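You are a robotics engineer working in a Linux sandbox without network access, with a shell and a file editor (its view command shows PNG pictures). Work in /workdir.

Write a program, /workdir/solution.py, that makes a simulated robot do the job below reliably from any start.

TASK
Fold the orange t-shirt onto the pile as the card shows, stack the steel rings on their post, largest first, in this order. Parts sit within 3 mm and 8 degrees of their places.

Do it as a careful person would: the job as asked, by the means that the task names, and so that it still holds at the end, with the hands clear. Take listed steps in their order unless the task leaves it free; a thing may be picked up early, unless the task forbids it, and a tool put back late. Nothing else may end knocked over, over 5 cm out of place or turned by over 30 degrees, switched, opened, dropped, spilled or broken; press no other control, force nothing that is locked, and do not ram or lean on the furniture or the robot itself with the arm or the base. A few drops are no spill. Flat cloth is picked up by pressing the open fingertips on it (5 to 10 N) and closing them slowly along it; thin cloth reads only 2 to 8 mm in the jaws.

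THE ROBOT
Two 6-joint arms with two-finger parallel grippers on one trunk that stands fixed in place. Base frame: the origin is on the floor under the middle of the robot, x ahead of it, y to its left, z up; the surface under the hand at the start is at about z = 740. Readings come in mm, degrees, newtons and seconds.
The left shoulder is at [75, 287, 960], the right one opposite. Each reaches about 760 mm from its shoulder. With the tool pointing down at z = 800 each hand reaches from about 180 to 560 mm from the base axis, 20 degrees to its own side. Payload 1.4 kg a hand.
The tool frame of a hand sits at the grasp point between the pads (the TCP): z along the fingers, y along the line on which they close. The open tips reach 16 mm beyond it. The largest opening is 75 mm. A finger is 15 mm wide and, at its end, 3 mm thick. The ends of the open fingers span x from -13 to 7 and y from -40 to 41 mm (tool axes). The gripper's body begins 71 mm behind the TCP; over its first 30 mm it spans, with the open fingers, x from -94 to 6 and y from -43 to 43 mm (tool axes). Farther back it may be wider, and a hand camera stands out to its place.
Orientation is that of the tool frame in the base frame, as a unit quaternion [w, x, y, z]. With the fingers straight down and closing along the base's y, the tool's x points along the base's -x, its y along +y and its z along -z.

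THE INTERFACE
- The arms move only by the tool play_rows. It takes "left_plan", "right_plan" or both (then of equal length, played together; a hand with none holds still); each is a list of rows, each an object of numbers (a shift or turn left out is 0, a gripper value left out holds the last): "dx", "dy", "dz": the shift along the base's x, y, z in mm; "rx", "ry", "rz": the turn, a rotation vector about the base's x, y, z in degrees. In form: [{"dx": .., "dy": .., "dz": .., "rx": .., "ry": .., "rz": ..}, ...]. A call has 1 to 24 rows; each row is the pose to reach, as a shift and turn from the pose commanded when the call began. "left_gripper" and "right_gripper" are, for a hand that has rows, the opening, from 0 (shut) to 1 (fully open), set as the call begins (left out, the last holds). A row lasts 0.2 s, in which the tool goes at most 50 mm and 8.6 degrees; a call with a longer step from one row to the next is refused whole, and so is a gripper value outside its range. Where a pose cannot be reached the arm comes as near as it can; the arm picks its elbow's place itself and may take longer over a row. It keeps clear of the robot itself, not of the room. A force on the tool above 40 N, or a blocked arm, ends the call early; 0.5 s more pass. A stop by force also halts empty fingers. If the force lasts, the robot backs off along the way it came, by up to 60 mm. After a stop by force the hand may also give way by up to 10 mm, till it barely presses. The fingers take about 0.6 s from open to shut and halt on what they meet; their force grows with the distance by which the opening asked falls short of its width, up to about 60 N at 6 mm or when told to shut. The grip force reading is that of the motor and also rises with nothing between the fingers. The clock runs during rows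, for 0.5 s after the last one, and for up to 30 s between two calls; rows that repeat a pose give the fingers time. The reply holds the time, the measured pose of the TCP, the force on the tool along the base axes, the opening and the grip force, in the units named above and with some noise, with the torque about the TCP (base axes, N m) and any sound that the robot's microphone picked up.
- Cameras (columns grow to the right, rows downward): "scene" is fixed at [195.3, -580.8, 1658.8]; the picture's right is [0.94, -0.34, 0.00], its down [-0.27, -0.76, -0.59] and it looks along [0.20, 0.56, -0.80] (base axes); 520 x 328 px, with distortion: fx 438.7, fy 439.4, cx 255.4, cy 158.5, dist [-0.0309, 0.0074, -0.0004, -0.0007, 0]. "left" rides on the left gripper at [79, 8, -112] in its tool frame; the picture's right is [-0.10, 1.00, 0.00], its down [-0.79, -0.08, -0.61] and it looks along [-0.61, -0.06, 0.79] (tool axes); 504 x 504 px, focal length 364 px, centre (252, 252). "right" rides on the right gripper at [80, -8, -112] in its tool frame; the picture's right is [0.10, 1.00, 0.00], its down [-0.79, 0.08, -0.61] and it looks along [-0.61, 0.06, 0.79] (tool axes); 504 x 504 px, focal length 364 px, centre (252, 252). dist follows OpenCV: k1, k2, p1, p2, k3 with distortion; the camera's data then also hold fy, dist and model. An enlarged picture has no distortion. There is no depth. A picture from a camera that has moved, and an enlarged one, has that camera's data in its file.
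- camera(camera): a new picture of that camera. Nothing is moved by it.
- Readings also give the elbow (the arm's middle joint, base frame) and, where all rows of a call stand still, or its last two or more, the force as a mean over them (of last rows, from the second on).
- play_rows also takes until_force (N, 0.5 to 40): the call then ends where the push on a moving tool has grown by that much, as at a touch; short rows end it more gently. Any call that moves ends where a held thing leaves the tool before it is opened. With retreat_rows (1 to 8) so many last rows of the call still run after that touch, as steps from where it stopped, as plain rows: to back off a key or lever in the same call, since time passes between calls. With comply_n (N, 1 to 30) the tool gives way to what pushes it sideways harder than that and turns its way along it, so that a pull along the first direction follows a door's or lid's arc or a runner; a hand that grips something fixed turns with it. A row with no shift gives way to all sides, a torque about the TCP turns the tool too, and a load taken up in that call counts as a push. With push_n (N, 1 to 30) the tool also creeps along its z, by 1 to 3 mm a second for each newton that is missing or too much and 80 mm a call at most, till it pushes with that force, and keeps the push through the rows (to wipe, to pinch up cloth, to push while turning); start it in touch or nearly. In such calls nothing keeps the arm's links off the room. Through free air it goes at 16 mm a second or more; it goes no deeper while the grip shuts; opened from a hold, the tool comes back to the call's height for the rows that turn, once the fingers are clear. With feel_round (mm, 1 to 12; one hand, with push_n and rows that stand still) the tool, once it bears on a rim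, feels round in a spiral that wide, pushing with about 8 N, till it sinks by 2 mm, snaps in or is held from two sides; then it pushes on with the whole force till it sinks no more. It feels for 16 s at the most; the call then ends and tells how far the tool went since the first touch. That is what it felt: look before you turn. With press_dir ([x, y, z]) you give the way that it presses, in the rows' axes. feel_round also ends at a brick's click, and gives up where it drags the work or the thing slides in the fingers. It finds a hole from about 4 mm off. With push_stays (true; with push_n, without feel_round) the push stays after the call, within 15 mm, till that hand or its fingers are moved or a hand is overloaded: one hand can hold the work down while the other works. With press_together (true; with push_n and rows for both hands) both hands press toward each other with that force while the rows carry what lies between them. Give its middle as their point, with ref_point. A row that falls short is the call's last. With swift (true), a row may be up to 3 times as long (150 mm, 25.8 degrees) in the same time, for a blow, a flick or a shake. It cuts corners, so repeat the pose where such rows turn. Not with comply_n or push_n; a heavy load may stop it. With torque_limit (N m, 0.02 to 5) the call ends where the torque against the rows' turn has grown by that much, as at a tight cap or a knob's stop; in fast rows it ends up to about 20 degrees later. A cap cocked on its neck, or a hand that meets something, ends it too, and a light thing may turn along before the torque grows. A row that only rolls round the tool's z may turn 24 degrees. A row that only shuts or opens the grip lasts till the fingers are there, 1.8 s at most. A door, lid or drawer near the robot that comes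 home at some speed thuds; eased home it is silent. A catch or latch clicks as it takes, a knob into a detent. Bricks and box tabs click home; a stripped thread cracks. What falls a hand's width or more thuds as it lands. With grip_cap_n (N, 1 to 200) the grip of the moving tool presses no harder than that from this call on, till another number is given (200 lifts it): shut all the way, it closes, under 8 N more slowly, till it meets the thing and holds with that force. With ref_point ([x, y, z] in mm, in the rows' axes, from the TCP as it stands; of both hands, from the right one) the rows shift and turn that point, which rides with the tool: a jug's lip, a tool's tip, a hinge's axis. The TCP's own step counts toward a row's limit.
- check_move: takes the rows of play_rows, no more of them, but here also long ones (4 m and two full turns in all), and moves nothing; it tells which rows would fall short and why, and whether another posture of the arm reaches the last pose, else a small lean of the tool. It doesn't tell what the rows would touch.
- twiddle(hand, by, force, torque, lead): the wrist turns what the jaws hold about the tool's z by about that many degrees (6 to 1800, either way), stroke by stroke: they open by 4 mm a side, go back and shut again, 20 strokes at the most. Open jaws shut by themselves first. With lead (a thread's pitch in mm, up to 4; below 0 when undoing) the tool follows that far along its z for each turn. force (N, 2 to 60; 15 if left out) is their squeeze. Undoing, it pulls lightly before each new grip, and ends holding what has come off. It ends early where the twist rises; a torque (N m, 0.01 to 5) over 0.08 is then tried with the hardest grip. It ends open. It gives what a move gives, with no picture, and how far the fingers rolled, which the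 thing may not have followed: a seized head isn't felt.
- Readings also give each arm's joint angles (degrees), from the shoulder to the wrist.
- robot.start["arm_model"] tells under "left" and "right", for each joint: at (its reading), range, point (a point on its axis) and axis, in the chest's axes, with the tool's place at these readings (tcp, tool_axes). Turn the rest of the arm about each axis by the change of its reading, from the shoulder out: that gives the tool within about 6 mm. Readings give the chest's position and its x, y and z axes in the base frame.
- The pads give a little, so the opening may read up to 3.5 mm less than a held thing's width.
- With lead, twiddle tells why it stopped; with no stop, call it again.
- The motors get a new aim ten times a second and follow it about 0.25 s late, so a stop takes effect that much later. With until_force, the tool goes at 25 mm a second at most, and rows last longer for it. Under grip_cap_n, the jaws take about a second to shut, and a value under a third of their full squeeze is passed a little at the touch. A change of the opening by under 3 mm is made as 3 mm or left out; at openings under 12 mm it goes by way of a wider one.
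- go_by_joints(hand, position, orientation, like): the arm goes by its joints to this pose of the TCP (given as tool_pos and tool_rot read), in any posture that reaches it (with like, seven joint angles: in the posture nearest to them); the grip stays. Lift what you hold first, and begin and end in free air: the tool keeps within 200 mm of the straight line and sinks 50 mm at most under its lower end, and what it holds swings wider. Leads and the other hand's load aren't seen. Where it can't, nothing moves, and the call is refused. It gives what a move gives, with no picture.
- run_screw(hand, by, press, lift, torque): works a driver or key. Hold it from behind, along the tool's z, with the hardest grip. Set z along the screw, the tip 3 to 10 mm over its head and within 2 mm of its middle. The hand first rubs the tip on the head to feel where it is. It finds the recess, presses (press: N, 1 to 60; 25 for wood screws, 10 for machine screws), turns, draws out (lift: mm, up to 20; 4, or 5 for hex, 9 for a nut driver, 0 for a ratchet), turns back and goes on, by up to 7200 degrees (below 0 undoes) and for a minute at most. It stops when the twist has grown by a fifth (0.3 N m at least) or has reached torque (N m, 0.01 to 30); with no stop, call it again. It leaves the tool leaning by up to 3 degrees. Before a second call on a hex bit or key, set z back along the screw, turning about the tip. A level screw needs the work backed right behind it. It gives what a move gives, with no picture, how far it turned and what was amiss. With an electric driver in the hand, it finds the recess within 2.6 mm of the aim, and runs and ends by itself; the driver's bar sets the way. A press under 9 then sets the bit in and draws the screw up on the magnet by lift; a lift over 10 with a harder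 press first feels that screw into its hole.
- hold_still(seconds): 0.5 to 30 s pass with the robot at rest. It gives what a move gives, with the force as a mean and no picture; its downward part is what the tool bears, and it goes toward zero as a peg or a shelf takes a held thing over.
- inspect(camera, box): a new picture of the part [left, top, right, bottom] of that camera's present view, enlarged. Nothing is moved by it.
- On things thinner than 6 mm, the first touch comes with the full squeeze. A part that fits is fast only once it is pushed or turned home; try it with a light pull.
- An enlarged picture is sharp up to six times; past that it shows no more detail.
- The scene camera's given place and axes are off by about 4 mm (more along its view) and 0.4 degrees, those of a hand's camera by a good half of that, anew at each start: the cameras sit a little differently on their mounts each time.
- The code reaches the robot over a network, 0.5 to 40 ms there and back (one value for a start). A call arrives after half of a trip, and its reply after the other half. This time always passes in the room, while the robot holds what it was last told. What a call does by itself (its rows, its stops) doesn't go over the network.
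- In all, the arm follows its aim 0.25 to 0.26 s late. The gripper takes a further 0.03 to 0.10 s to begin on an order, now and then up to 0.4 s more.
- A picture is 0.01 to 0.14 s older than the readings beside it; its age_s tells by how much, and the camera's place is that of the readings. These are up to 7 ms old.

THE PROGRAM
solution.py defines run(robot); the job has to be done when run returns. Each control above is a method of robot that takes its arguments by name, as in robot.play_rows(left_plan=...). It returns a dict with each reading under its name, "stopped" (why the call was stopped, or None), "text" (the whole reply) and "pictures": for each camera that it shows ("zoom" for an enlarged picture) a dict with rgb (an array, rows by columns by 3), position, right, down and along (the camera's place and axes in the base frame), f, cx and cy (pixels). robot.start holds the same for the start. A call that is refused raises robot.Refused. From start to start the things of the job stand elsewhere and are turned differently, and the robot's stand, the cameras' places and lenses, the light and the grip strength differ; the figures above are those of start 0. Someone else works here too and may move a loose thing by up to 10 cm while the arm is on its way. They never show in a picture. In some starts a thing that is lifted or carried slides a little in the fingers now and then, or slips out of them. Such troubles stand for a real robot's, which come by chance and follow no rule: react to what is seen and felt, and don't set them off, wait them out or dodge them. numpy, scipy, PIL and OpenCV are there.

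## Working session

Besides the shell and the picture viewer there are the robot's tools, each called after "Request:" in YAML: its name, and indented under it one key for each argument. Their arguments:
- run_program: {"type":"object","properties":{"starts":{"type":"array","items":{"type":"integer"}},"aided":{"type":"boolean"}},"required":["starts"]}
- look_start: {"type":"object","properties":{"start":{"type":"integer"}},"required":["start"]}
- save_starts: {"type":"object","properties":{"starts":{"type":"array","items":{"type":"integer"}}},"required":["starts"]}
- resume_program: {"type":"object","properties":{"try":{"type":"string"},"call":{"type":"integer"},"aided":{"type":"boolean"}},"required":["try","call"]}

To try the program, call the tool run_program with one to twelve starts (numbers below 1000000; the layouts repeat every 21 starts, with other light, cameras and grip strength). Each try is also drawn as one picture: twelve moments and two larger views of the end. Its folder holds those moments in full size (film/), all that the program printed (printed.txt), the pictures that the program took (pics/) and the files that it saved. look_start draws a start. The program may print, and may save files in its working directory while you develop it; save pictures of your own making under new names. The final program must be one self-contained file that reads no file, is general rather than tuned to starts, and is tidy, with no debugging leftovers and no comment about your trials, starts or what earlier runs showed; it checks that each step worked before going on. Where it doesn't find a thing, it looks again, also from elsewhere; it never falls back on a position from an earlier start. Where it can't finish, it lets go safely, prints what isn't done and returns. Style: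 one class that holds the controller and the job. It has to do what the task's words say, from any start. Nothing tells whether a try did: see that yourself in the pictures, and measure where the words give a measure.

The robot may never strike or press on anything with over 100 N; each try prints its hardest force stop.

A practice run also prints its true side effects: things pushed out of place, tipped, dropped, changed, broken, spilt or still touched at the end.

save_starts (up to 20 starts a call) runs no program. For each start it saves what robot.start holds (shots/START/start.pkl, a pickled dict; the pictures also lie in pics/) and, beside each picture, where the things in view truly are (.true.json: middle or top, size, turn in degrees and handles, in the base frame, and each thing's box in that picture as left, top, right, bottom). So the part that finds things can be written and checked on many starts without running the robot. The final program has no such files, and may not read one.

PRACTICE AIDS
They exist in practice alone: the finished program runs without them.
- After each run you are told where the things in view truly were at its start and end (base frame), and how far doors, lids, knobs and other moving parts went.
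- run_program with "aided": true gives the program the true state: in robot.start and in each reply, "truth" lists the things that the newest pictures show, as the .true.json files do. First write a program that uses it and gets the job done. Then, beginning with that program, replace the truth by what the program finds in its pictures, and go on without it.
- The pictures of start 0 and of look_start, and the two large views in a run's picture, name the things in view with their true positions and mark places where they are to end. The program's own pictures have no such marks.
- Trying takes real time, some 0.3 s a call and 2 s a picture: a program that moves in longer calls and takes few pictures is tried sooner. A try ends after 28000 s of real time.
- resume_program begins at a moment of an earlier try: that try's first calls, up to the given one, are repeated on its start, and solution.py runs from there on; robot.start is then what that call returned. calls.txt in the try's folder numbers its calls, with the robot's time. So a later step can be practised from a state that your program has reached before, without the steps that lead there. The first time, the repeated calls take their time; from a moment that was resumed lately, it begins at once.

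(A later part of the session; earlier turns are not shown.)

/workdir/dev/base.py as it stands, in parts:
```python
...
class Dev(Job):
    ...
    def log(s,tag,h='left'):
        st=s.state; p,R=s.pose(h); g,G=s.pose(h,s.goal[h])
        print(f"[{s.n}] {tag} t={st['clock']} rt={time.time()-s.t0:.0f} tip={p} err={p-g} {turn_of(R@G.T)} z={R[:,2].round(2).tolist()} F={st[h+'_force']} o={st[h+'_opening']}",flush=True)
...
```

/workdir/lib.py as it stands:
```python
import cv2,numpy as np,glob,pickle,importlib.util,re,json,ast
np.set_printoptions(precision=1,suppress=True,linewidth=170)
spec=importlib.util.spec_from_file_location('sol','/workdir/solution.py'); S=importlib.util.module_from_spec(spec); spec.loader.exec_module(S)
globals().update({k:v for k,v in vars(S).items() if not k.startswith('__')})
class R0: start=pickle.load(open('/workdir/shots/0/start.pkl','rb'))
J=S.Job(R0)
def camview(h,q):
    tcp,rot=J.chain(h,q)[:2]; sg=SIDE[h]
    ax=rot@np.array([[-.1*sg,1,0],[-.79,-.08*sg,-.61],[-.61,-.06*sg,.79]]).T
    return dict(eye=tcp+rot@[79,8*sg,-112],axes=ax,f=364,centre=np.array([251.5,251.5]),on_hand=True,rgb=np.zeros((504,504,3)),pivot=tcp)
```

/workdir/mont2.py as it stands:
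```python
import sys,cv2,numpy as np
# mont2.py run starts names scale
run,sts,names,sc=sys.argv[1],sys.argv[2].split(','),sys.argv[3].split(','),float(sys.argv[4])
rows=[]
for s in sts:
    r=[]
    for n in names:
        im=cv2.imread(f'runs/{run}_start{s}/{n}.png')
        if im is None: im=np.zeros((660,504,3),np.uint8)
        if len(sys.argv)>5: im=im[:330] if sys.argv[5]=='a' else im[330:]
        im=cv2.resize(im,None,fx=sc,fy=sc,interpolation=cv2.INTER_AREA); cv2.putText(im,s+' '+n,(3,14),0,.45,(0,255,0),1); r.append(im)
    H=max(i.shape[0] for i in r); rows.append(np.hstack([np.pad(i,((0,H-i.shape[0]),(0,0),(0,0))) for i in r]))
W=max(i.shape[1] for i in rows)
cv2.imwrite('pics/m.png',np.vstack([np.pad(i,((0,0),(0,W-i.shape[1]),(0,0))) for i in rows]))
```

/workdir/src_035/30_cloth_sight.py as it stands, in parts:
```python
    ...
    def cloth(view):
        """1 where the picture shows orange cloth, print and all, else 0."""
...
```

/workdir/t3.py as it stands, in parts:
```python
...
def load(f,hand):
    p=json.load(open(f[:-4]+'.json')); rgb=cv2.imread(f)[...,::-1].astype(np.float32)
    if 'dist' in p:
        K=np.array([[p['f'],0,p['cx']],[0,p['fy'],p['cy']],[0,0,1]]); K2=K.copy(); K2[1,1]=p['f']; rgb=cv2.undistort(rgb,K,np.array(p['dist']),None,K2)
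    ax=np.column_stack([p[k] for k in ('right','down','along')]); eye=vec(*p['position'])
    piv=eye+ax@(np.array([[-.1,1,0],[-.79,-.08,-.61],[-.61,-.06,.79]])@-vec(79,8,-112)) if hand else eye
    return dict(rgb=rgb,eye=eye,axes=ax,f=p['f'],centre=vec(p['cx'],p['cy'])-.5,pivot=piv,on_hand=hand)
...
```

View /workdir/pics/m.png

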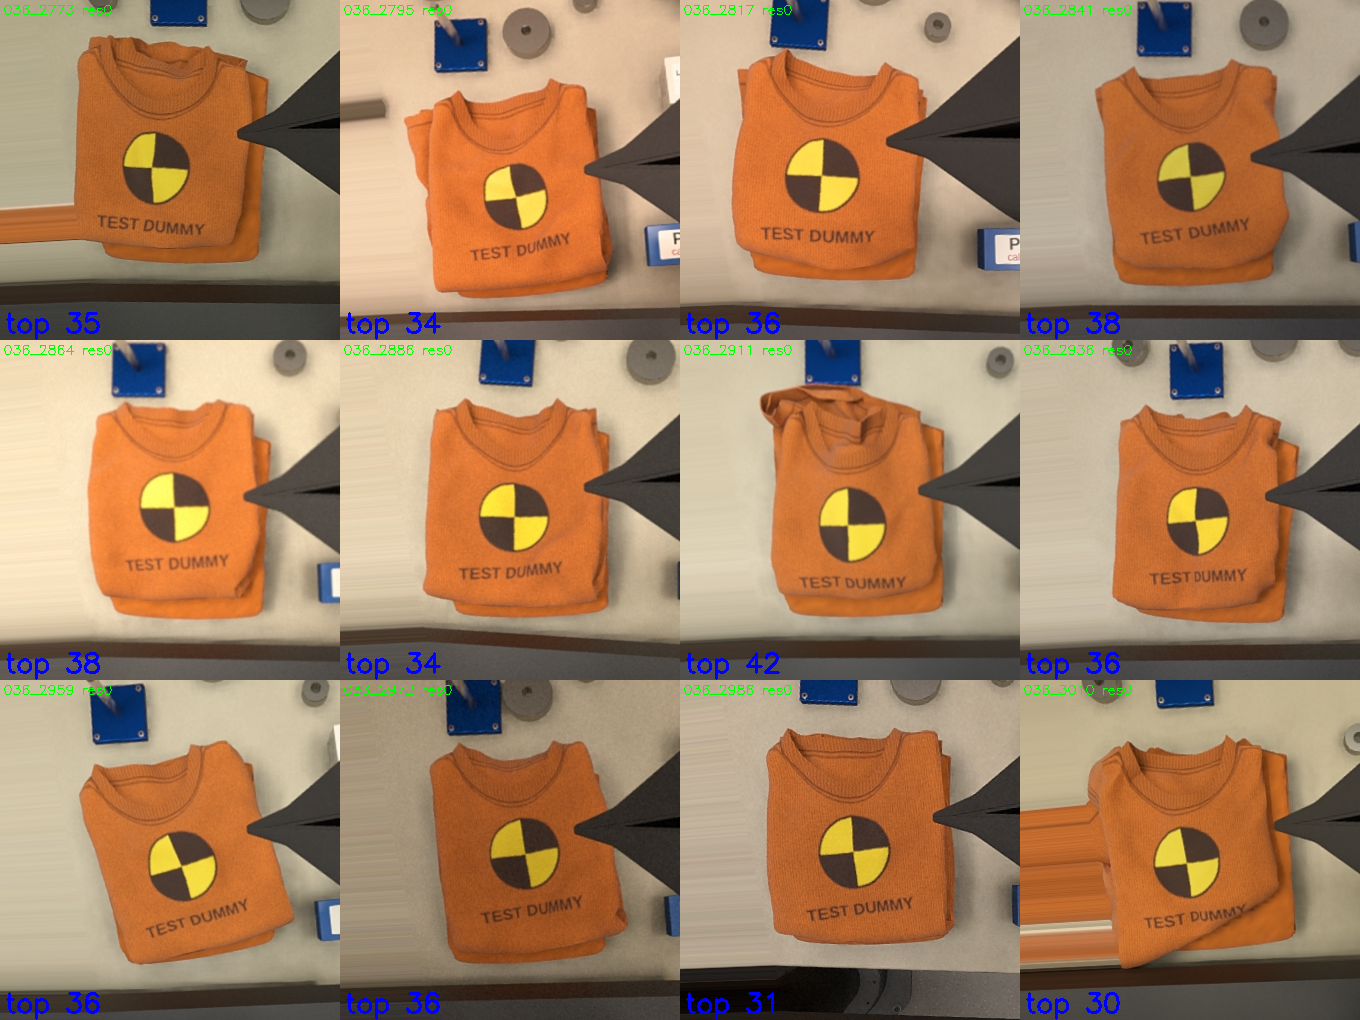

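```bash
cd /workdir && for s in 3010 2911 2773; do sed -n '/CHECK hem/,/  freed/p' runs/036_start$s/log.txt | cut -c1-230;  grep -B1 "CHECK hem" runs/036_start$s/log.txt | head -1; done; python3 mont2.py 036 3010,2911,2773,2795 hp,h0,h2,h3 0.6
```

```text
CHECK hem 53
  corner [10.  63.2]  corner [ -3.  -29.2]  [63] down [0.0, 0.0] t=113.3 rt=679 | [277.  247.3 747.7] e[-3.2 -1.2  0.7] z[ 0.  -0.5] Fz11.7 o37.7 | [269.5 156.2 755.2] e[0.1 0.3 1.7] z[0.  0.5] Fz7.5 o38.0
  corner [11.  69.2]  corner [ -2.  -31.2]  [69] shut t=116.3 rt=748 | [301.6 248.1 749.2] e[10.8 -0.7  2.1] z[ 0.1 -0.5] Fz3.8 o3.5 | [282.6 156.6 755.5] e[2.6 0.4 1.3] z[0.  0.5] Fz4.6 o3.9
  held {'left': array([48.4, 62.2,  4.7]), 'right': array([ 27.2, -28.8,  12.2])} [[30, -38, 6], [43, 73, 10], [342, -57, 21], [339, 72, 15], [424, 0, 2]] top 33.0
  [72] carried t=119.2 rt=816 | [ 299.3  249.7 1026.3] e[ 0.1 -0.4 -1.4] z[ 0.4 -0.5] Fz-0.8 o3.5 | [ 303.8  158.8 1036.3] e[2.3 3.8 1.1] z[0.3 0.5] Fz-1.5 o3.9
  [73] carried t=122.6 rt=889 | [412.6 254.8 802.7] e[-1.5  1.9 -4. ] z[ 0.2 -0.5] Fz-0.8 o3.5 | [402.5 155.9 813.2] e[ 0.1 -1.5 -1. ] z[0.1 0.5] Fz-0.2 o3.9
  corner [10.  47.2]  corner [ -20.  -114.2]  [76] carried t=124.5 rt=940 | [446.3 205.6 772.7] e[ 2.  -0.8  1. ] z[ 0.2 -0.5] Fz1.8 o3.5 | [424.6 106.4 781.7] e[-0.1  1.6  2.4] z[0.1 0.5] Fz0.9 o3.9
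  [76] laid t=124.5 rt=940 | [446.3 205.6 772.7] e[ 2.  -0.8  1. ] z[ 0.2 -0.5] Fz1.8 o3.5 | [424.6 106.4 781.7] e[-0.1  1.6  2.4] z[0.1 0.5] Fz0.9 o3.9
  laid [[168, -89, 32], [185, 28, 32], [175, -71, 9], [166, 60, 11], [251, -10, 2]] top 55.0
  freed [[190, -86, 38], [195, 31, 29], [175, -71, 10], [166, 61, 11], [251, -10, 2]] top 49.0
  box [469.  189.9   1.4] [428.7 168.4] ends [-218.3  224.7] L [86, 0, 0, 85, 85] R [84, 86, 86, 84, 82]
CHECK hem 49
  corner [ 6.  72.3]  corner [ -8.  -51.3]  [60] down [0.0, 0.0] t=107.4 rt=681 | [254.2 245.  743.4] e[-3.3 -0.2  2.6] z[ 0.1 -0.5] Fz24.0 o38.1 | [262.4 120.5 750.2] e[ 1.8 -0.4  0.8] z[-0.   0.5] Fz8.5 o38.1
  corner [12.  72.3]  corner [ -4.  -55.3]  [66] shut t=110.5 rt=753 | [278.9 246.4 744.5] e[10.8 -0.3  1.9] z[ 0.1 -0.5] Fz5.1 o5.0 | [277.9 125.3 751.5] e[6.7 2.9 1.5] z[0.  0.5] Fz5.3 o3.9
  held {'left': array([44.3, 70.5,  0.4]), 'right': array([ 26.6, -49.3,   7.2])} [[26, -54, 15], [46, 74, 10], [341, -71, 21], [352, 17, 14], [425, -14, 2]] top 32.0
  [69] carried t=113.4 rt=827 | [ 278.3  245.8 1022.5] e[-2.  -2.8 -0.9] z[ 0.4 -0.4] Fz-2.2 o4.8 | [ 295.8  130.7 1026.9] e[-1.5  4.7 -3.3] z[0.3 0.5] Fz-0.7 o3.9
  [70] carried t=116.8 rt=906 | [392.  261.4 800.1] e[-2.2 -3.  -2.3] z[ 0.2 -0.5] Fz0.5 o4.8 | [398.2 137.5 808.4] e[ 0.8 -2.4 -0.8] z[0.1 0.5] Fz0.0 o3.9
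  corner [-11.   67.3]  corner [ -7.  -48.3]  [73] carried t=118.3 rt=946 | [413.2 262.1 766.2] e[-0.1 -2.9 -1.2] z[ 0.2 -0.5] Fz1.5 o4.8 | [418.9 146.  778.5] e[-1.3  3.   4.3] z[0.1 0.5] Fz0.1 o3.9
  [73] laid t=118.3 rt=946 | [413.2 262.1 766.2] e[-0.1 -2.9 -1.2] z[ 0.2 -0.5] Fz1.5 o4.8 | [418.9 146.  778.5] e[-1.3  3.   4.3] z[0.1 0.5] Fz0.1 o3.9
  laid [[166, -51, 40], [179, 71, 32], [155, -62, 8], [162, 26, 10], [237, -3, 2]] top 55.0
  freed [[235, -59, 27], [205, 75, 26], [155, -62, 10], [162, 27, 13], [237, -3, 2]] top 53.0
  box [456.7 199.9   7.9] [428.  174.5] ends [-220.7  223.6] L [92, 86, 0, 0, 89] R [86, 90, 90, 88, 79]
CHECK hem 50
  corner [ 7.  64.8]  corner [-12.  -43.8]  [60] down [0.0, 0.0] t=105.9 rt=714 | [267.1 284.1 747.3] e[-2.3 -0.3  2.5] z[ 0.1 -0.5] Fz15.7 o37.8 | [260.1 173.5 757.3] e[ 2.3 -1.2  2.3] z[0.  0.5] Fz6.0 o38.1
  corner [10.  68.8]  corner [ -9.  -53.8]  [66] down [0.0, 0.0] t=111.2 rt=794 | [267.3 287.6 747. ] e[-1.7 -0.8  2.7] z[ 0.1 -0.5] Fz14.6 o37.8 | [257.7 162.9 756.5] e[-0.8 -1.8 -2.8] z[0.  0.5] Fz8.1 o37.8
  [70] shut t=113.3 rt=842 | [288.6 290.6 748.3] e[8.9 1.5 1.4] z[ 0.1 -0.5] Fz3.0 o4.7 | [275.9 167.5 758.7] e[6.8 2.  2.3] z[0.  0.5] Fz4.3 o4.7
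  held {'left': array([43.6, 69.7,  4. ]), 'right': array([ 22.5, -52.2,  13.5])} [[27, -62, 17], [43, 71, 13], [333, -75, 22], [335, 60, 13], [424, -12, 2]] top 34.0
  [73] carried t=116.3 rt=922 | [ 291.5  294.  1027.7] e[0.7 1.2 0.7] z[ 0.4 -0.5] Fz-1.9 o4.7 | [ 297.5  170.7 1036.3] e[-1.9  3.5 -0.2] z[0.3 0.5] Fz-2.2 o4.7
  [74] carried t=120.1 rt=1010 | [404.8 299.7 804.2] e[-0.8 -0.9 -1.7] z[ 0.2 -0.5] Fz-0.2 o4.7 | [401.3 173.2 814.1] e[ 1.1 -0.8 -1.4] z[0.1 0.5] Fz0.3 o4.7
  corner [-8.  67.8]  corner [-11.  -41.8]  [77] carried t=121.7 rt=1052 | [426.6 304.1 769.9] e[-0.7 -1.3 -1.1] z[ 0.2 -0.5] Fz1.4 o4.7 | [420.8 179.7 783.2] e[ 2.  -0.9  2.7] z[0.1 0.5] Fz1.1 o4.7
  [77] laid t=121.7 rt=1052 | [426.6 304.1 769.9] e[-0.7 -1.3 -1.1] z[ 0.2 -0.5] Fz1.4 o4.7 | [420.8 179.7 783.2] e[ 2.  -0.9  2.7] z[0.1 0.5] Fz1.1 o4.7
  laid [[168, -56, 41], [180, 75, 34], [149, -58, 9], [149, 80, 8], [237, 6, 2]] top 57.0
  freed [[216, -51, 22], [211, 75, 26], [149, -58, 12], [149, 80, 10], [236, 6, 2]] top 49.0
  box [464.1 232.8   3.9] [429.5 175.6] ends [-217.7  225.1] L [92, 88, 0, 86, 90] R [88, 90, 90, 88, 85]
```

View /workdir/pics/m.png

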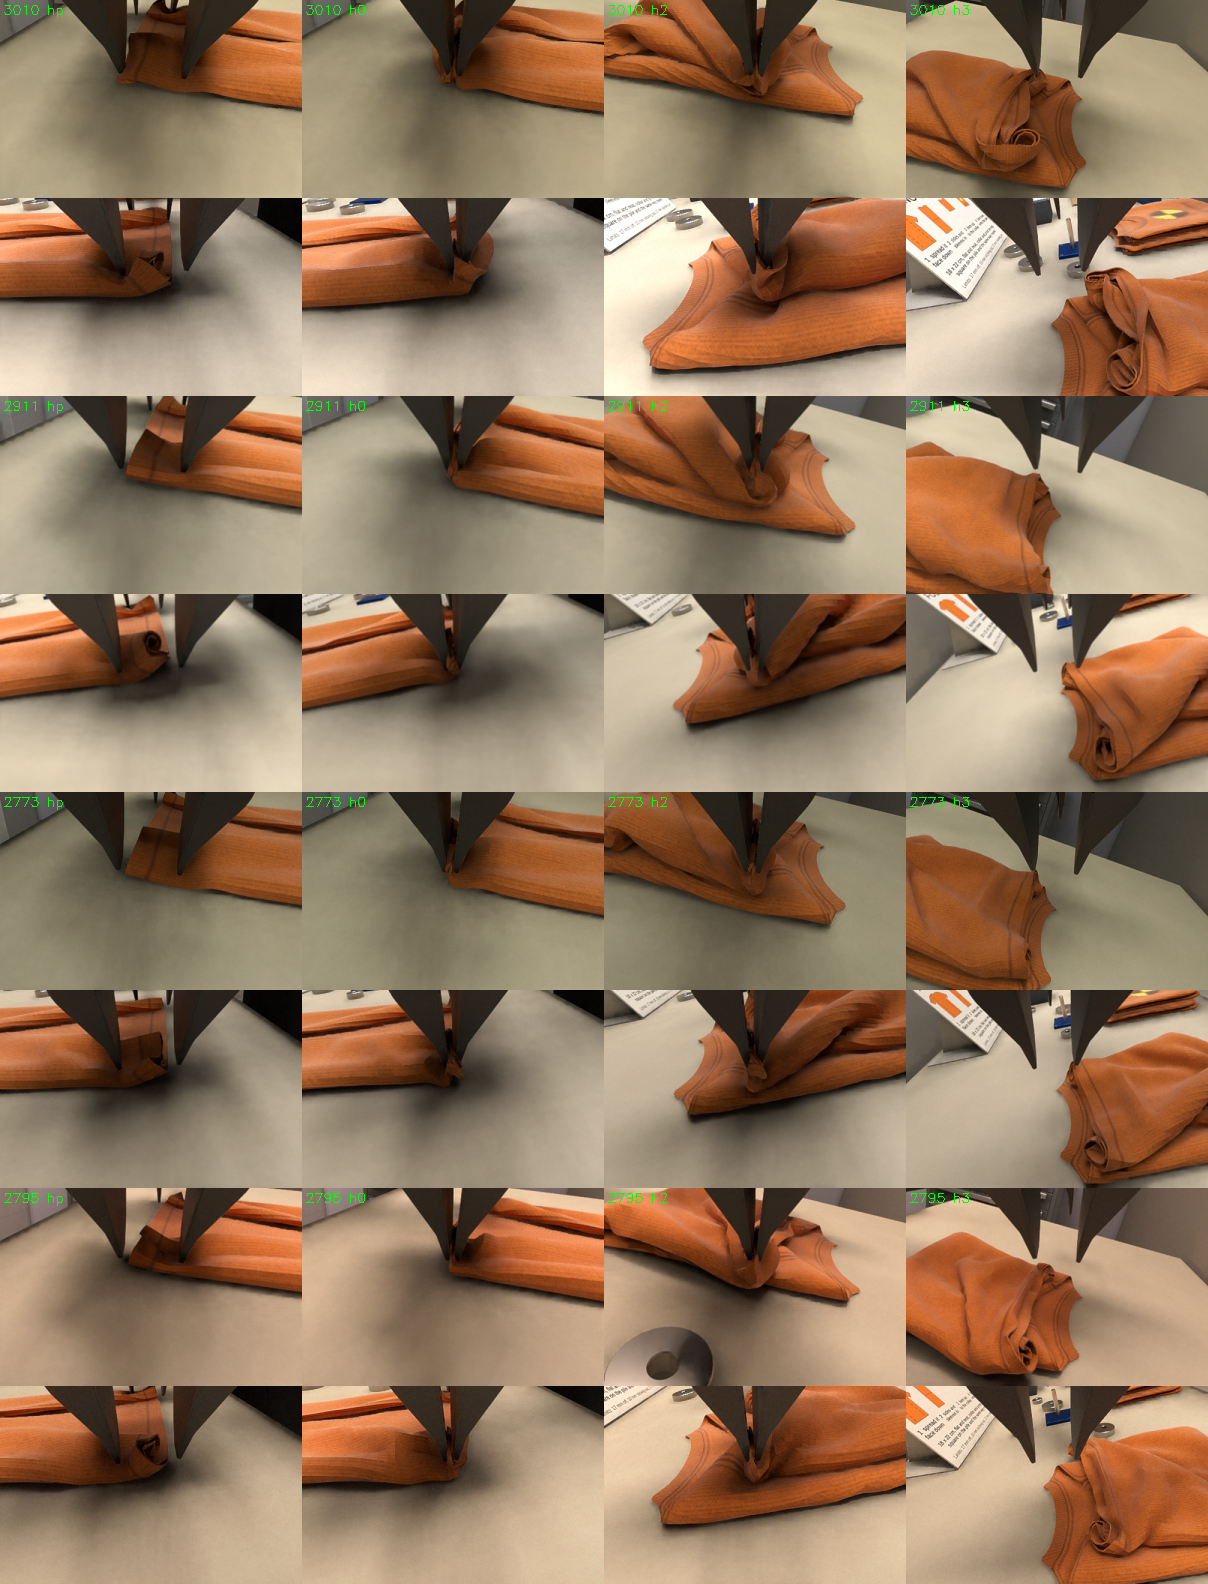

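```bash
cd /workdir && for d in runs/03[456]_start*; do echo -n "${d:5:3} ${d: -4} "; sed -n '/CHECK turn/,$p' $d/log.txt | grep -E "\] shut|behind|  lifted" | sed -E 's/.*\] shut.*Fz[-0-9.]+ (o[0-9.]+) \|.*Fz[-0-9.]+ (o[0-9.]+)/ \1 \2/; s/.*\] shut.*Fz[-0-9.]+ (o[0-9.]+)$/ \1/; s/  behind (.)[a-z]* (.).*/\1\2/; s/  lifted \[\[[-0-9]+, [-0-9]+, ([0-9]+)\], \[[-0-9]+, [-0-9]+, ([0-9]+)\].*\[[-0-9]+, [-0-9]+, ([0-9]+)\]\].*/(L\1 R\2 n\3)/' | tr '\n' ' '; echo; done; ls runs/036_start3010/v*h*.pkl; python3 - <<'EOF'
import pickle,glob,numpy as np,cv2
from lib import *
fs=sorted(glob.glob('runs/036_start3010/v*_hright.pkl'))
ims=[]
for f in fs:
    v=pickle.load(open(f,'rb')); v['rgb']=v['rgb'].astype(np.float32); m=J.cloth(v); im=v['rgb'].astype(np.uint8).copy()
    cv2.drawContours(im,cv2.findContours(m.astype(np.uint8),0,1)[0],-1,(0,255,0),1); ims.append(im[::-1,::-1]); print(f,v['cast'])
cv2.imwrite('pics/m.png',np.hstack(ims)[...,::-1])
EOF
```

```text
034 2268  o8.8 o7.3 (L90 R83 n61) lF rF 
034 2290  o8.4 o7.5 (L102 R99 n61) lF rF 
034 2312  o6.9 o8.1 (L84 R109 n65) lF rF 
034 2334  o8.2 o7.4 (L73 R73 n69) lF rF 
034 2357  o8.1 o6.0 (L91 R76 n72) lF rF 
034 2379  o7.6 o7.6 (L82 R93 n74) lF rF 
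034 2402  o8.0 o4.2 (L89 R67 n63) lF rF 
034 2424  o8.7 o7.5 (L92 R83 n67) lF rF 
034 2447  o4.0 o5.9 (L76 R90 n42) lT rF  o6.8 (L87 R90 n76) lF rF 
034 2470  o7.7 o8.9 (L104 R100 n66) lF rF 
034 2495  o7.2 o7.5 (L102 R97 n72) lF rF 
034 2518  o5.7 o7.3 (L83 R102 n45) lT rF  o3.9 (L79 R97 n41) lT rF  o2.6 (L11 R116 n55) lT rF 
035 2524  o7.8 o7.5 (L92 R85 n65) lF rF 
035 2548  o6.9 o7.6 (L92 R98 n62) lF rF 
035 2572  o7.9 o7.5 (L105 R93 n80) lF rF 
035 2595  o8.1 o7.4 (L91 R87 n62) lF rF 
035 2618  o4.4 o7.8 (L100 R66 n77) lF rF 
035 2640  o7.8 o8.7 (L84 R104 n67) lF rF 
035 2662  o8.1 o7.6 (L94 R102 n62) lF rF 
035 2685  o8.1 o8.7 (L102 R94 n76) lF rF 
035 2707  o7.6 o8.4 (L98 R95 n64) lF rF 
035 2720  o8.2 o8.9 (L107 R104 n72) lF rF 
035 2735  o8.4 o8.4 (L96 R88 n71) lF rF 
035 2751  o7.6 o7.2 (L106 R99 n72) lF rF 
036 2773  o9.3 o6.2 (L90 R91 n67) lF rF 
036 2795  o7.6 o6.1 (L97 R95 n62) lF rF 
036 2817  o6.8 o8.4 (L102 R96 n69) lT rF  o7.6 (L105 R99 n67) lF rF 
036 2841  o7.2 o8.6 (L105 R114 n68) lF rF 
036 2864  o6.8 o7.5 (L100 R98 n73) lF rF 
036 2886  o7.3 o7.5 (L105 R86 n65) lF rF 
036 2911  o5.0 o7.3 (L69 R104 n34) lT rF  o8.4 (L93 R108 n64) lF rF 
036 2936  o7.8 o7.0 (L105 R96 n61) lF rF 
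036 2959  o7.5 o7.2 (L105 R103 n61) lF rF 
036 2972  o8.0 o7.5 (L115 R98 n65) lF rF 
036 2986  o6.5 o7.8 (L105 R99 n66) lF rF 
036 3010  o4.1 o3.5 (L71 R90 n59) lF rF 
runs/036_start3010/v001_pright.pkl
runs/036_start3010/v002_pright.pkl
runs/036_start3010/v011_hleft.pkl
runs/036_start3010/v012_hright.pkl
runs/036_start3010/v013_hleft.pkl
runs/036_start3010/v014_hright.pkl
runs/036_start3010/v015_hleft.pkl
runs/036_start3010/v016_hright.pkl
runs/036_start3010/v020_right.pkl
runs/036_start3010/v021_right.pkl
runs/036_start3010/v023_tright.pkl
runs/036_start3010/v025_tright.pkl
runs/036_start3010/v027_tright.pkl
runs/036_start3010/v028_right.pkl
runs/036_start3010/v012_hright.pkl 0.24
runs/036_start3010/v014_hright.pkl 0.24
runs/036_start3010/v016_hright.pkl 0.24
```

View /workdir/pics/m.png

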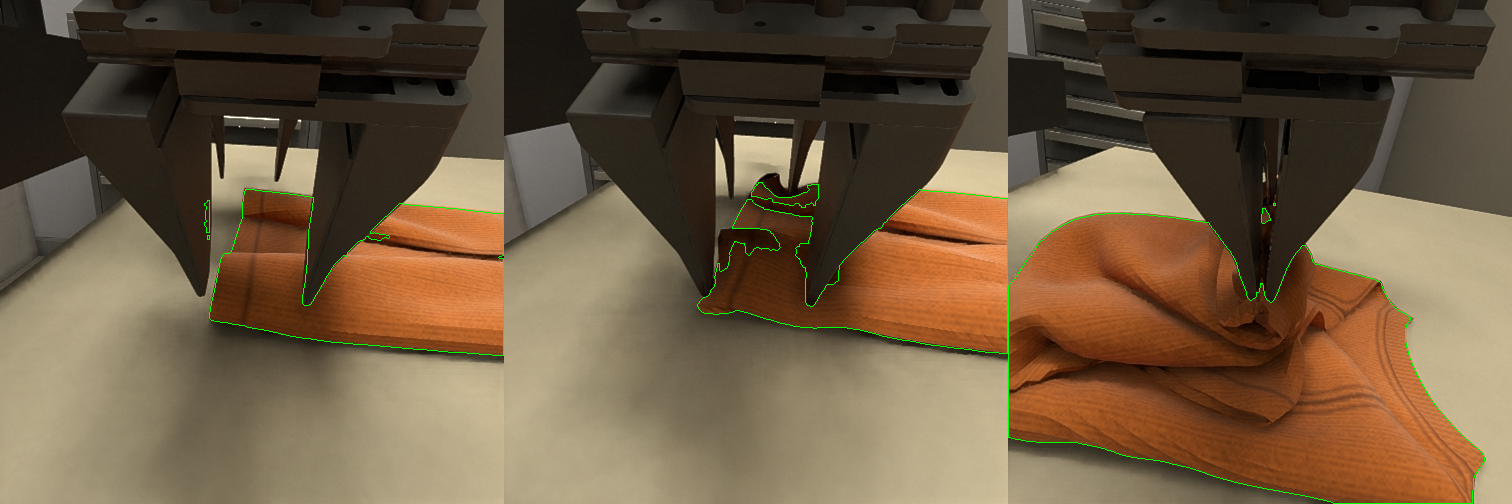

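```bash
cd /workdir && python3 - <<'EOF'
import pickle,glob,numpy as np,re
for d in sorted(glob.glob('runs/03[56]_start*')):
    f=sorted(glob.glob(d+'/v*_right.pkl'))[-1]; v=pickle.load(open(f,'rb'))
    t=[t for t in v['truth'] if t['name']=='orange t-shirt'][0]
    if d.endswith('2524'): print(t); print([x for x in v['truth'] if x['name'].startswith('folded')])
    L=open(d+'/log.txt').read()
    print(d[5:8],d[-4:],t['size'],t['yaw'],re.search(r'pile2.*err (.*)',L)[1],[re.sub(r'\s+','',m) for m in re.findall(r'(?:pat \(-25,\) \S+|stroked) top \S+ (\[\[.*?\]\] neck \[\d+)',L)])
EOF
```

```text
{'name': 'orange t-shirt', 'centre': [346.0, -233.0, 795.0], 'corners': [[255.0, -152.0, 798.0], [263.0, -330.0, 792.0], [460.0, -291.0, 786.0], [456.0, -154.0, 801.0]], 'top_z': 825.0, 'own_corners': [[449.0, -183.0, 815.0], [437.0, -276.0, 787.0], [364.0, -163.0, 793.0], [356.0, -296.0, 796.0]], 'lies_open': 0.24, 'neck': [441.0, -221.0, 805.0]}
[{'name': 'folded orange t-shirt', 'centre': [341.0, -236.0, 771.0], 'size': [189.0, 229.0, 21.0], 'yaw': -87.0, 'tilt': 0, 'foot_top_z': [761.0, 782.0]}, {'name': 'folded orange t-shirt', 'centre': [352.0, -230.0, 750.0], 'size': [189.0, 229.0, 21.0], 'yaw': -90.0, 'tilt': 0, 'foot_top_z': [738.0, 762.0]}]Traceback (most recent call last):
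  File "<stdin>", line 7, in <module>
KeyError: 'size'
```

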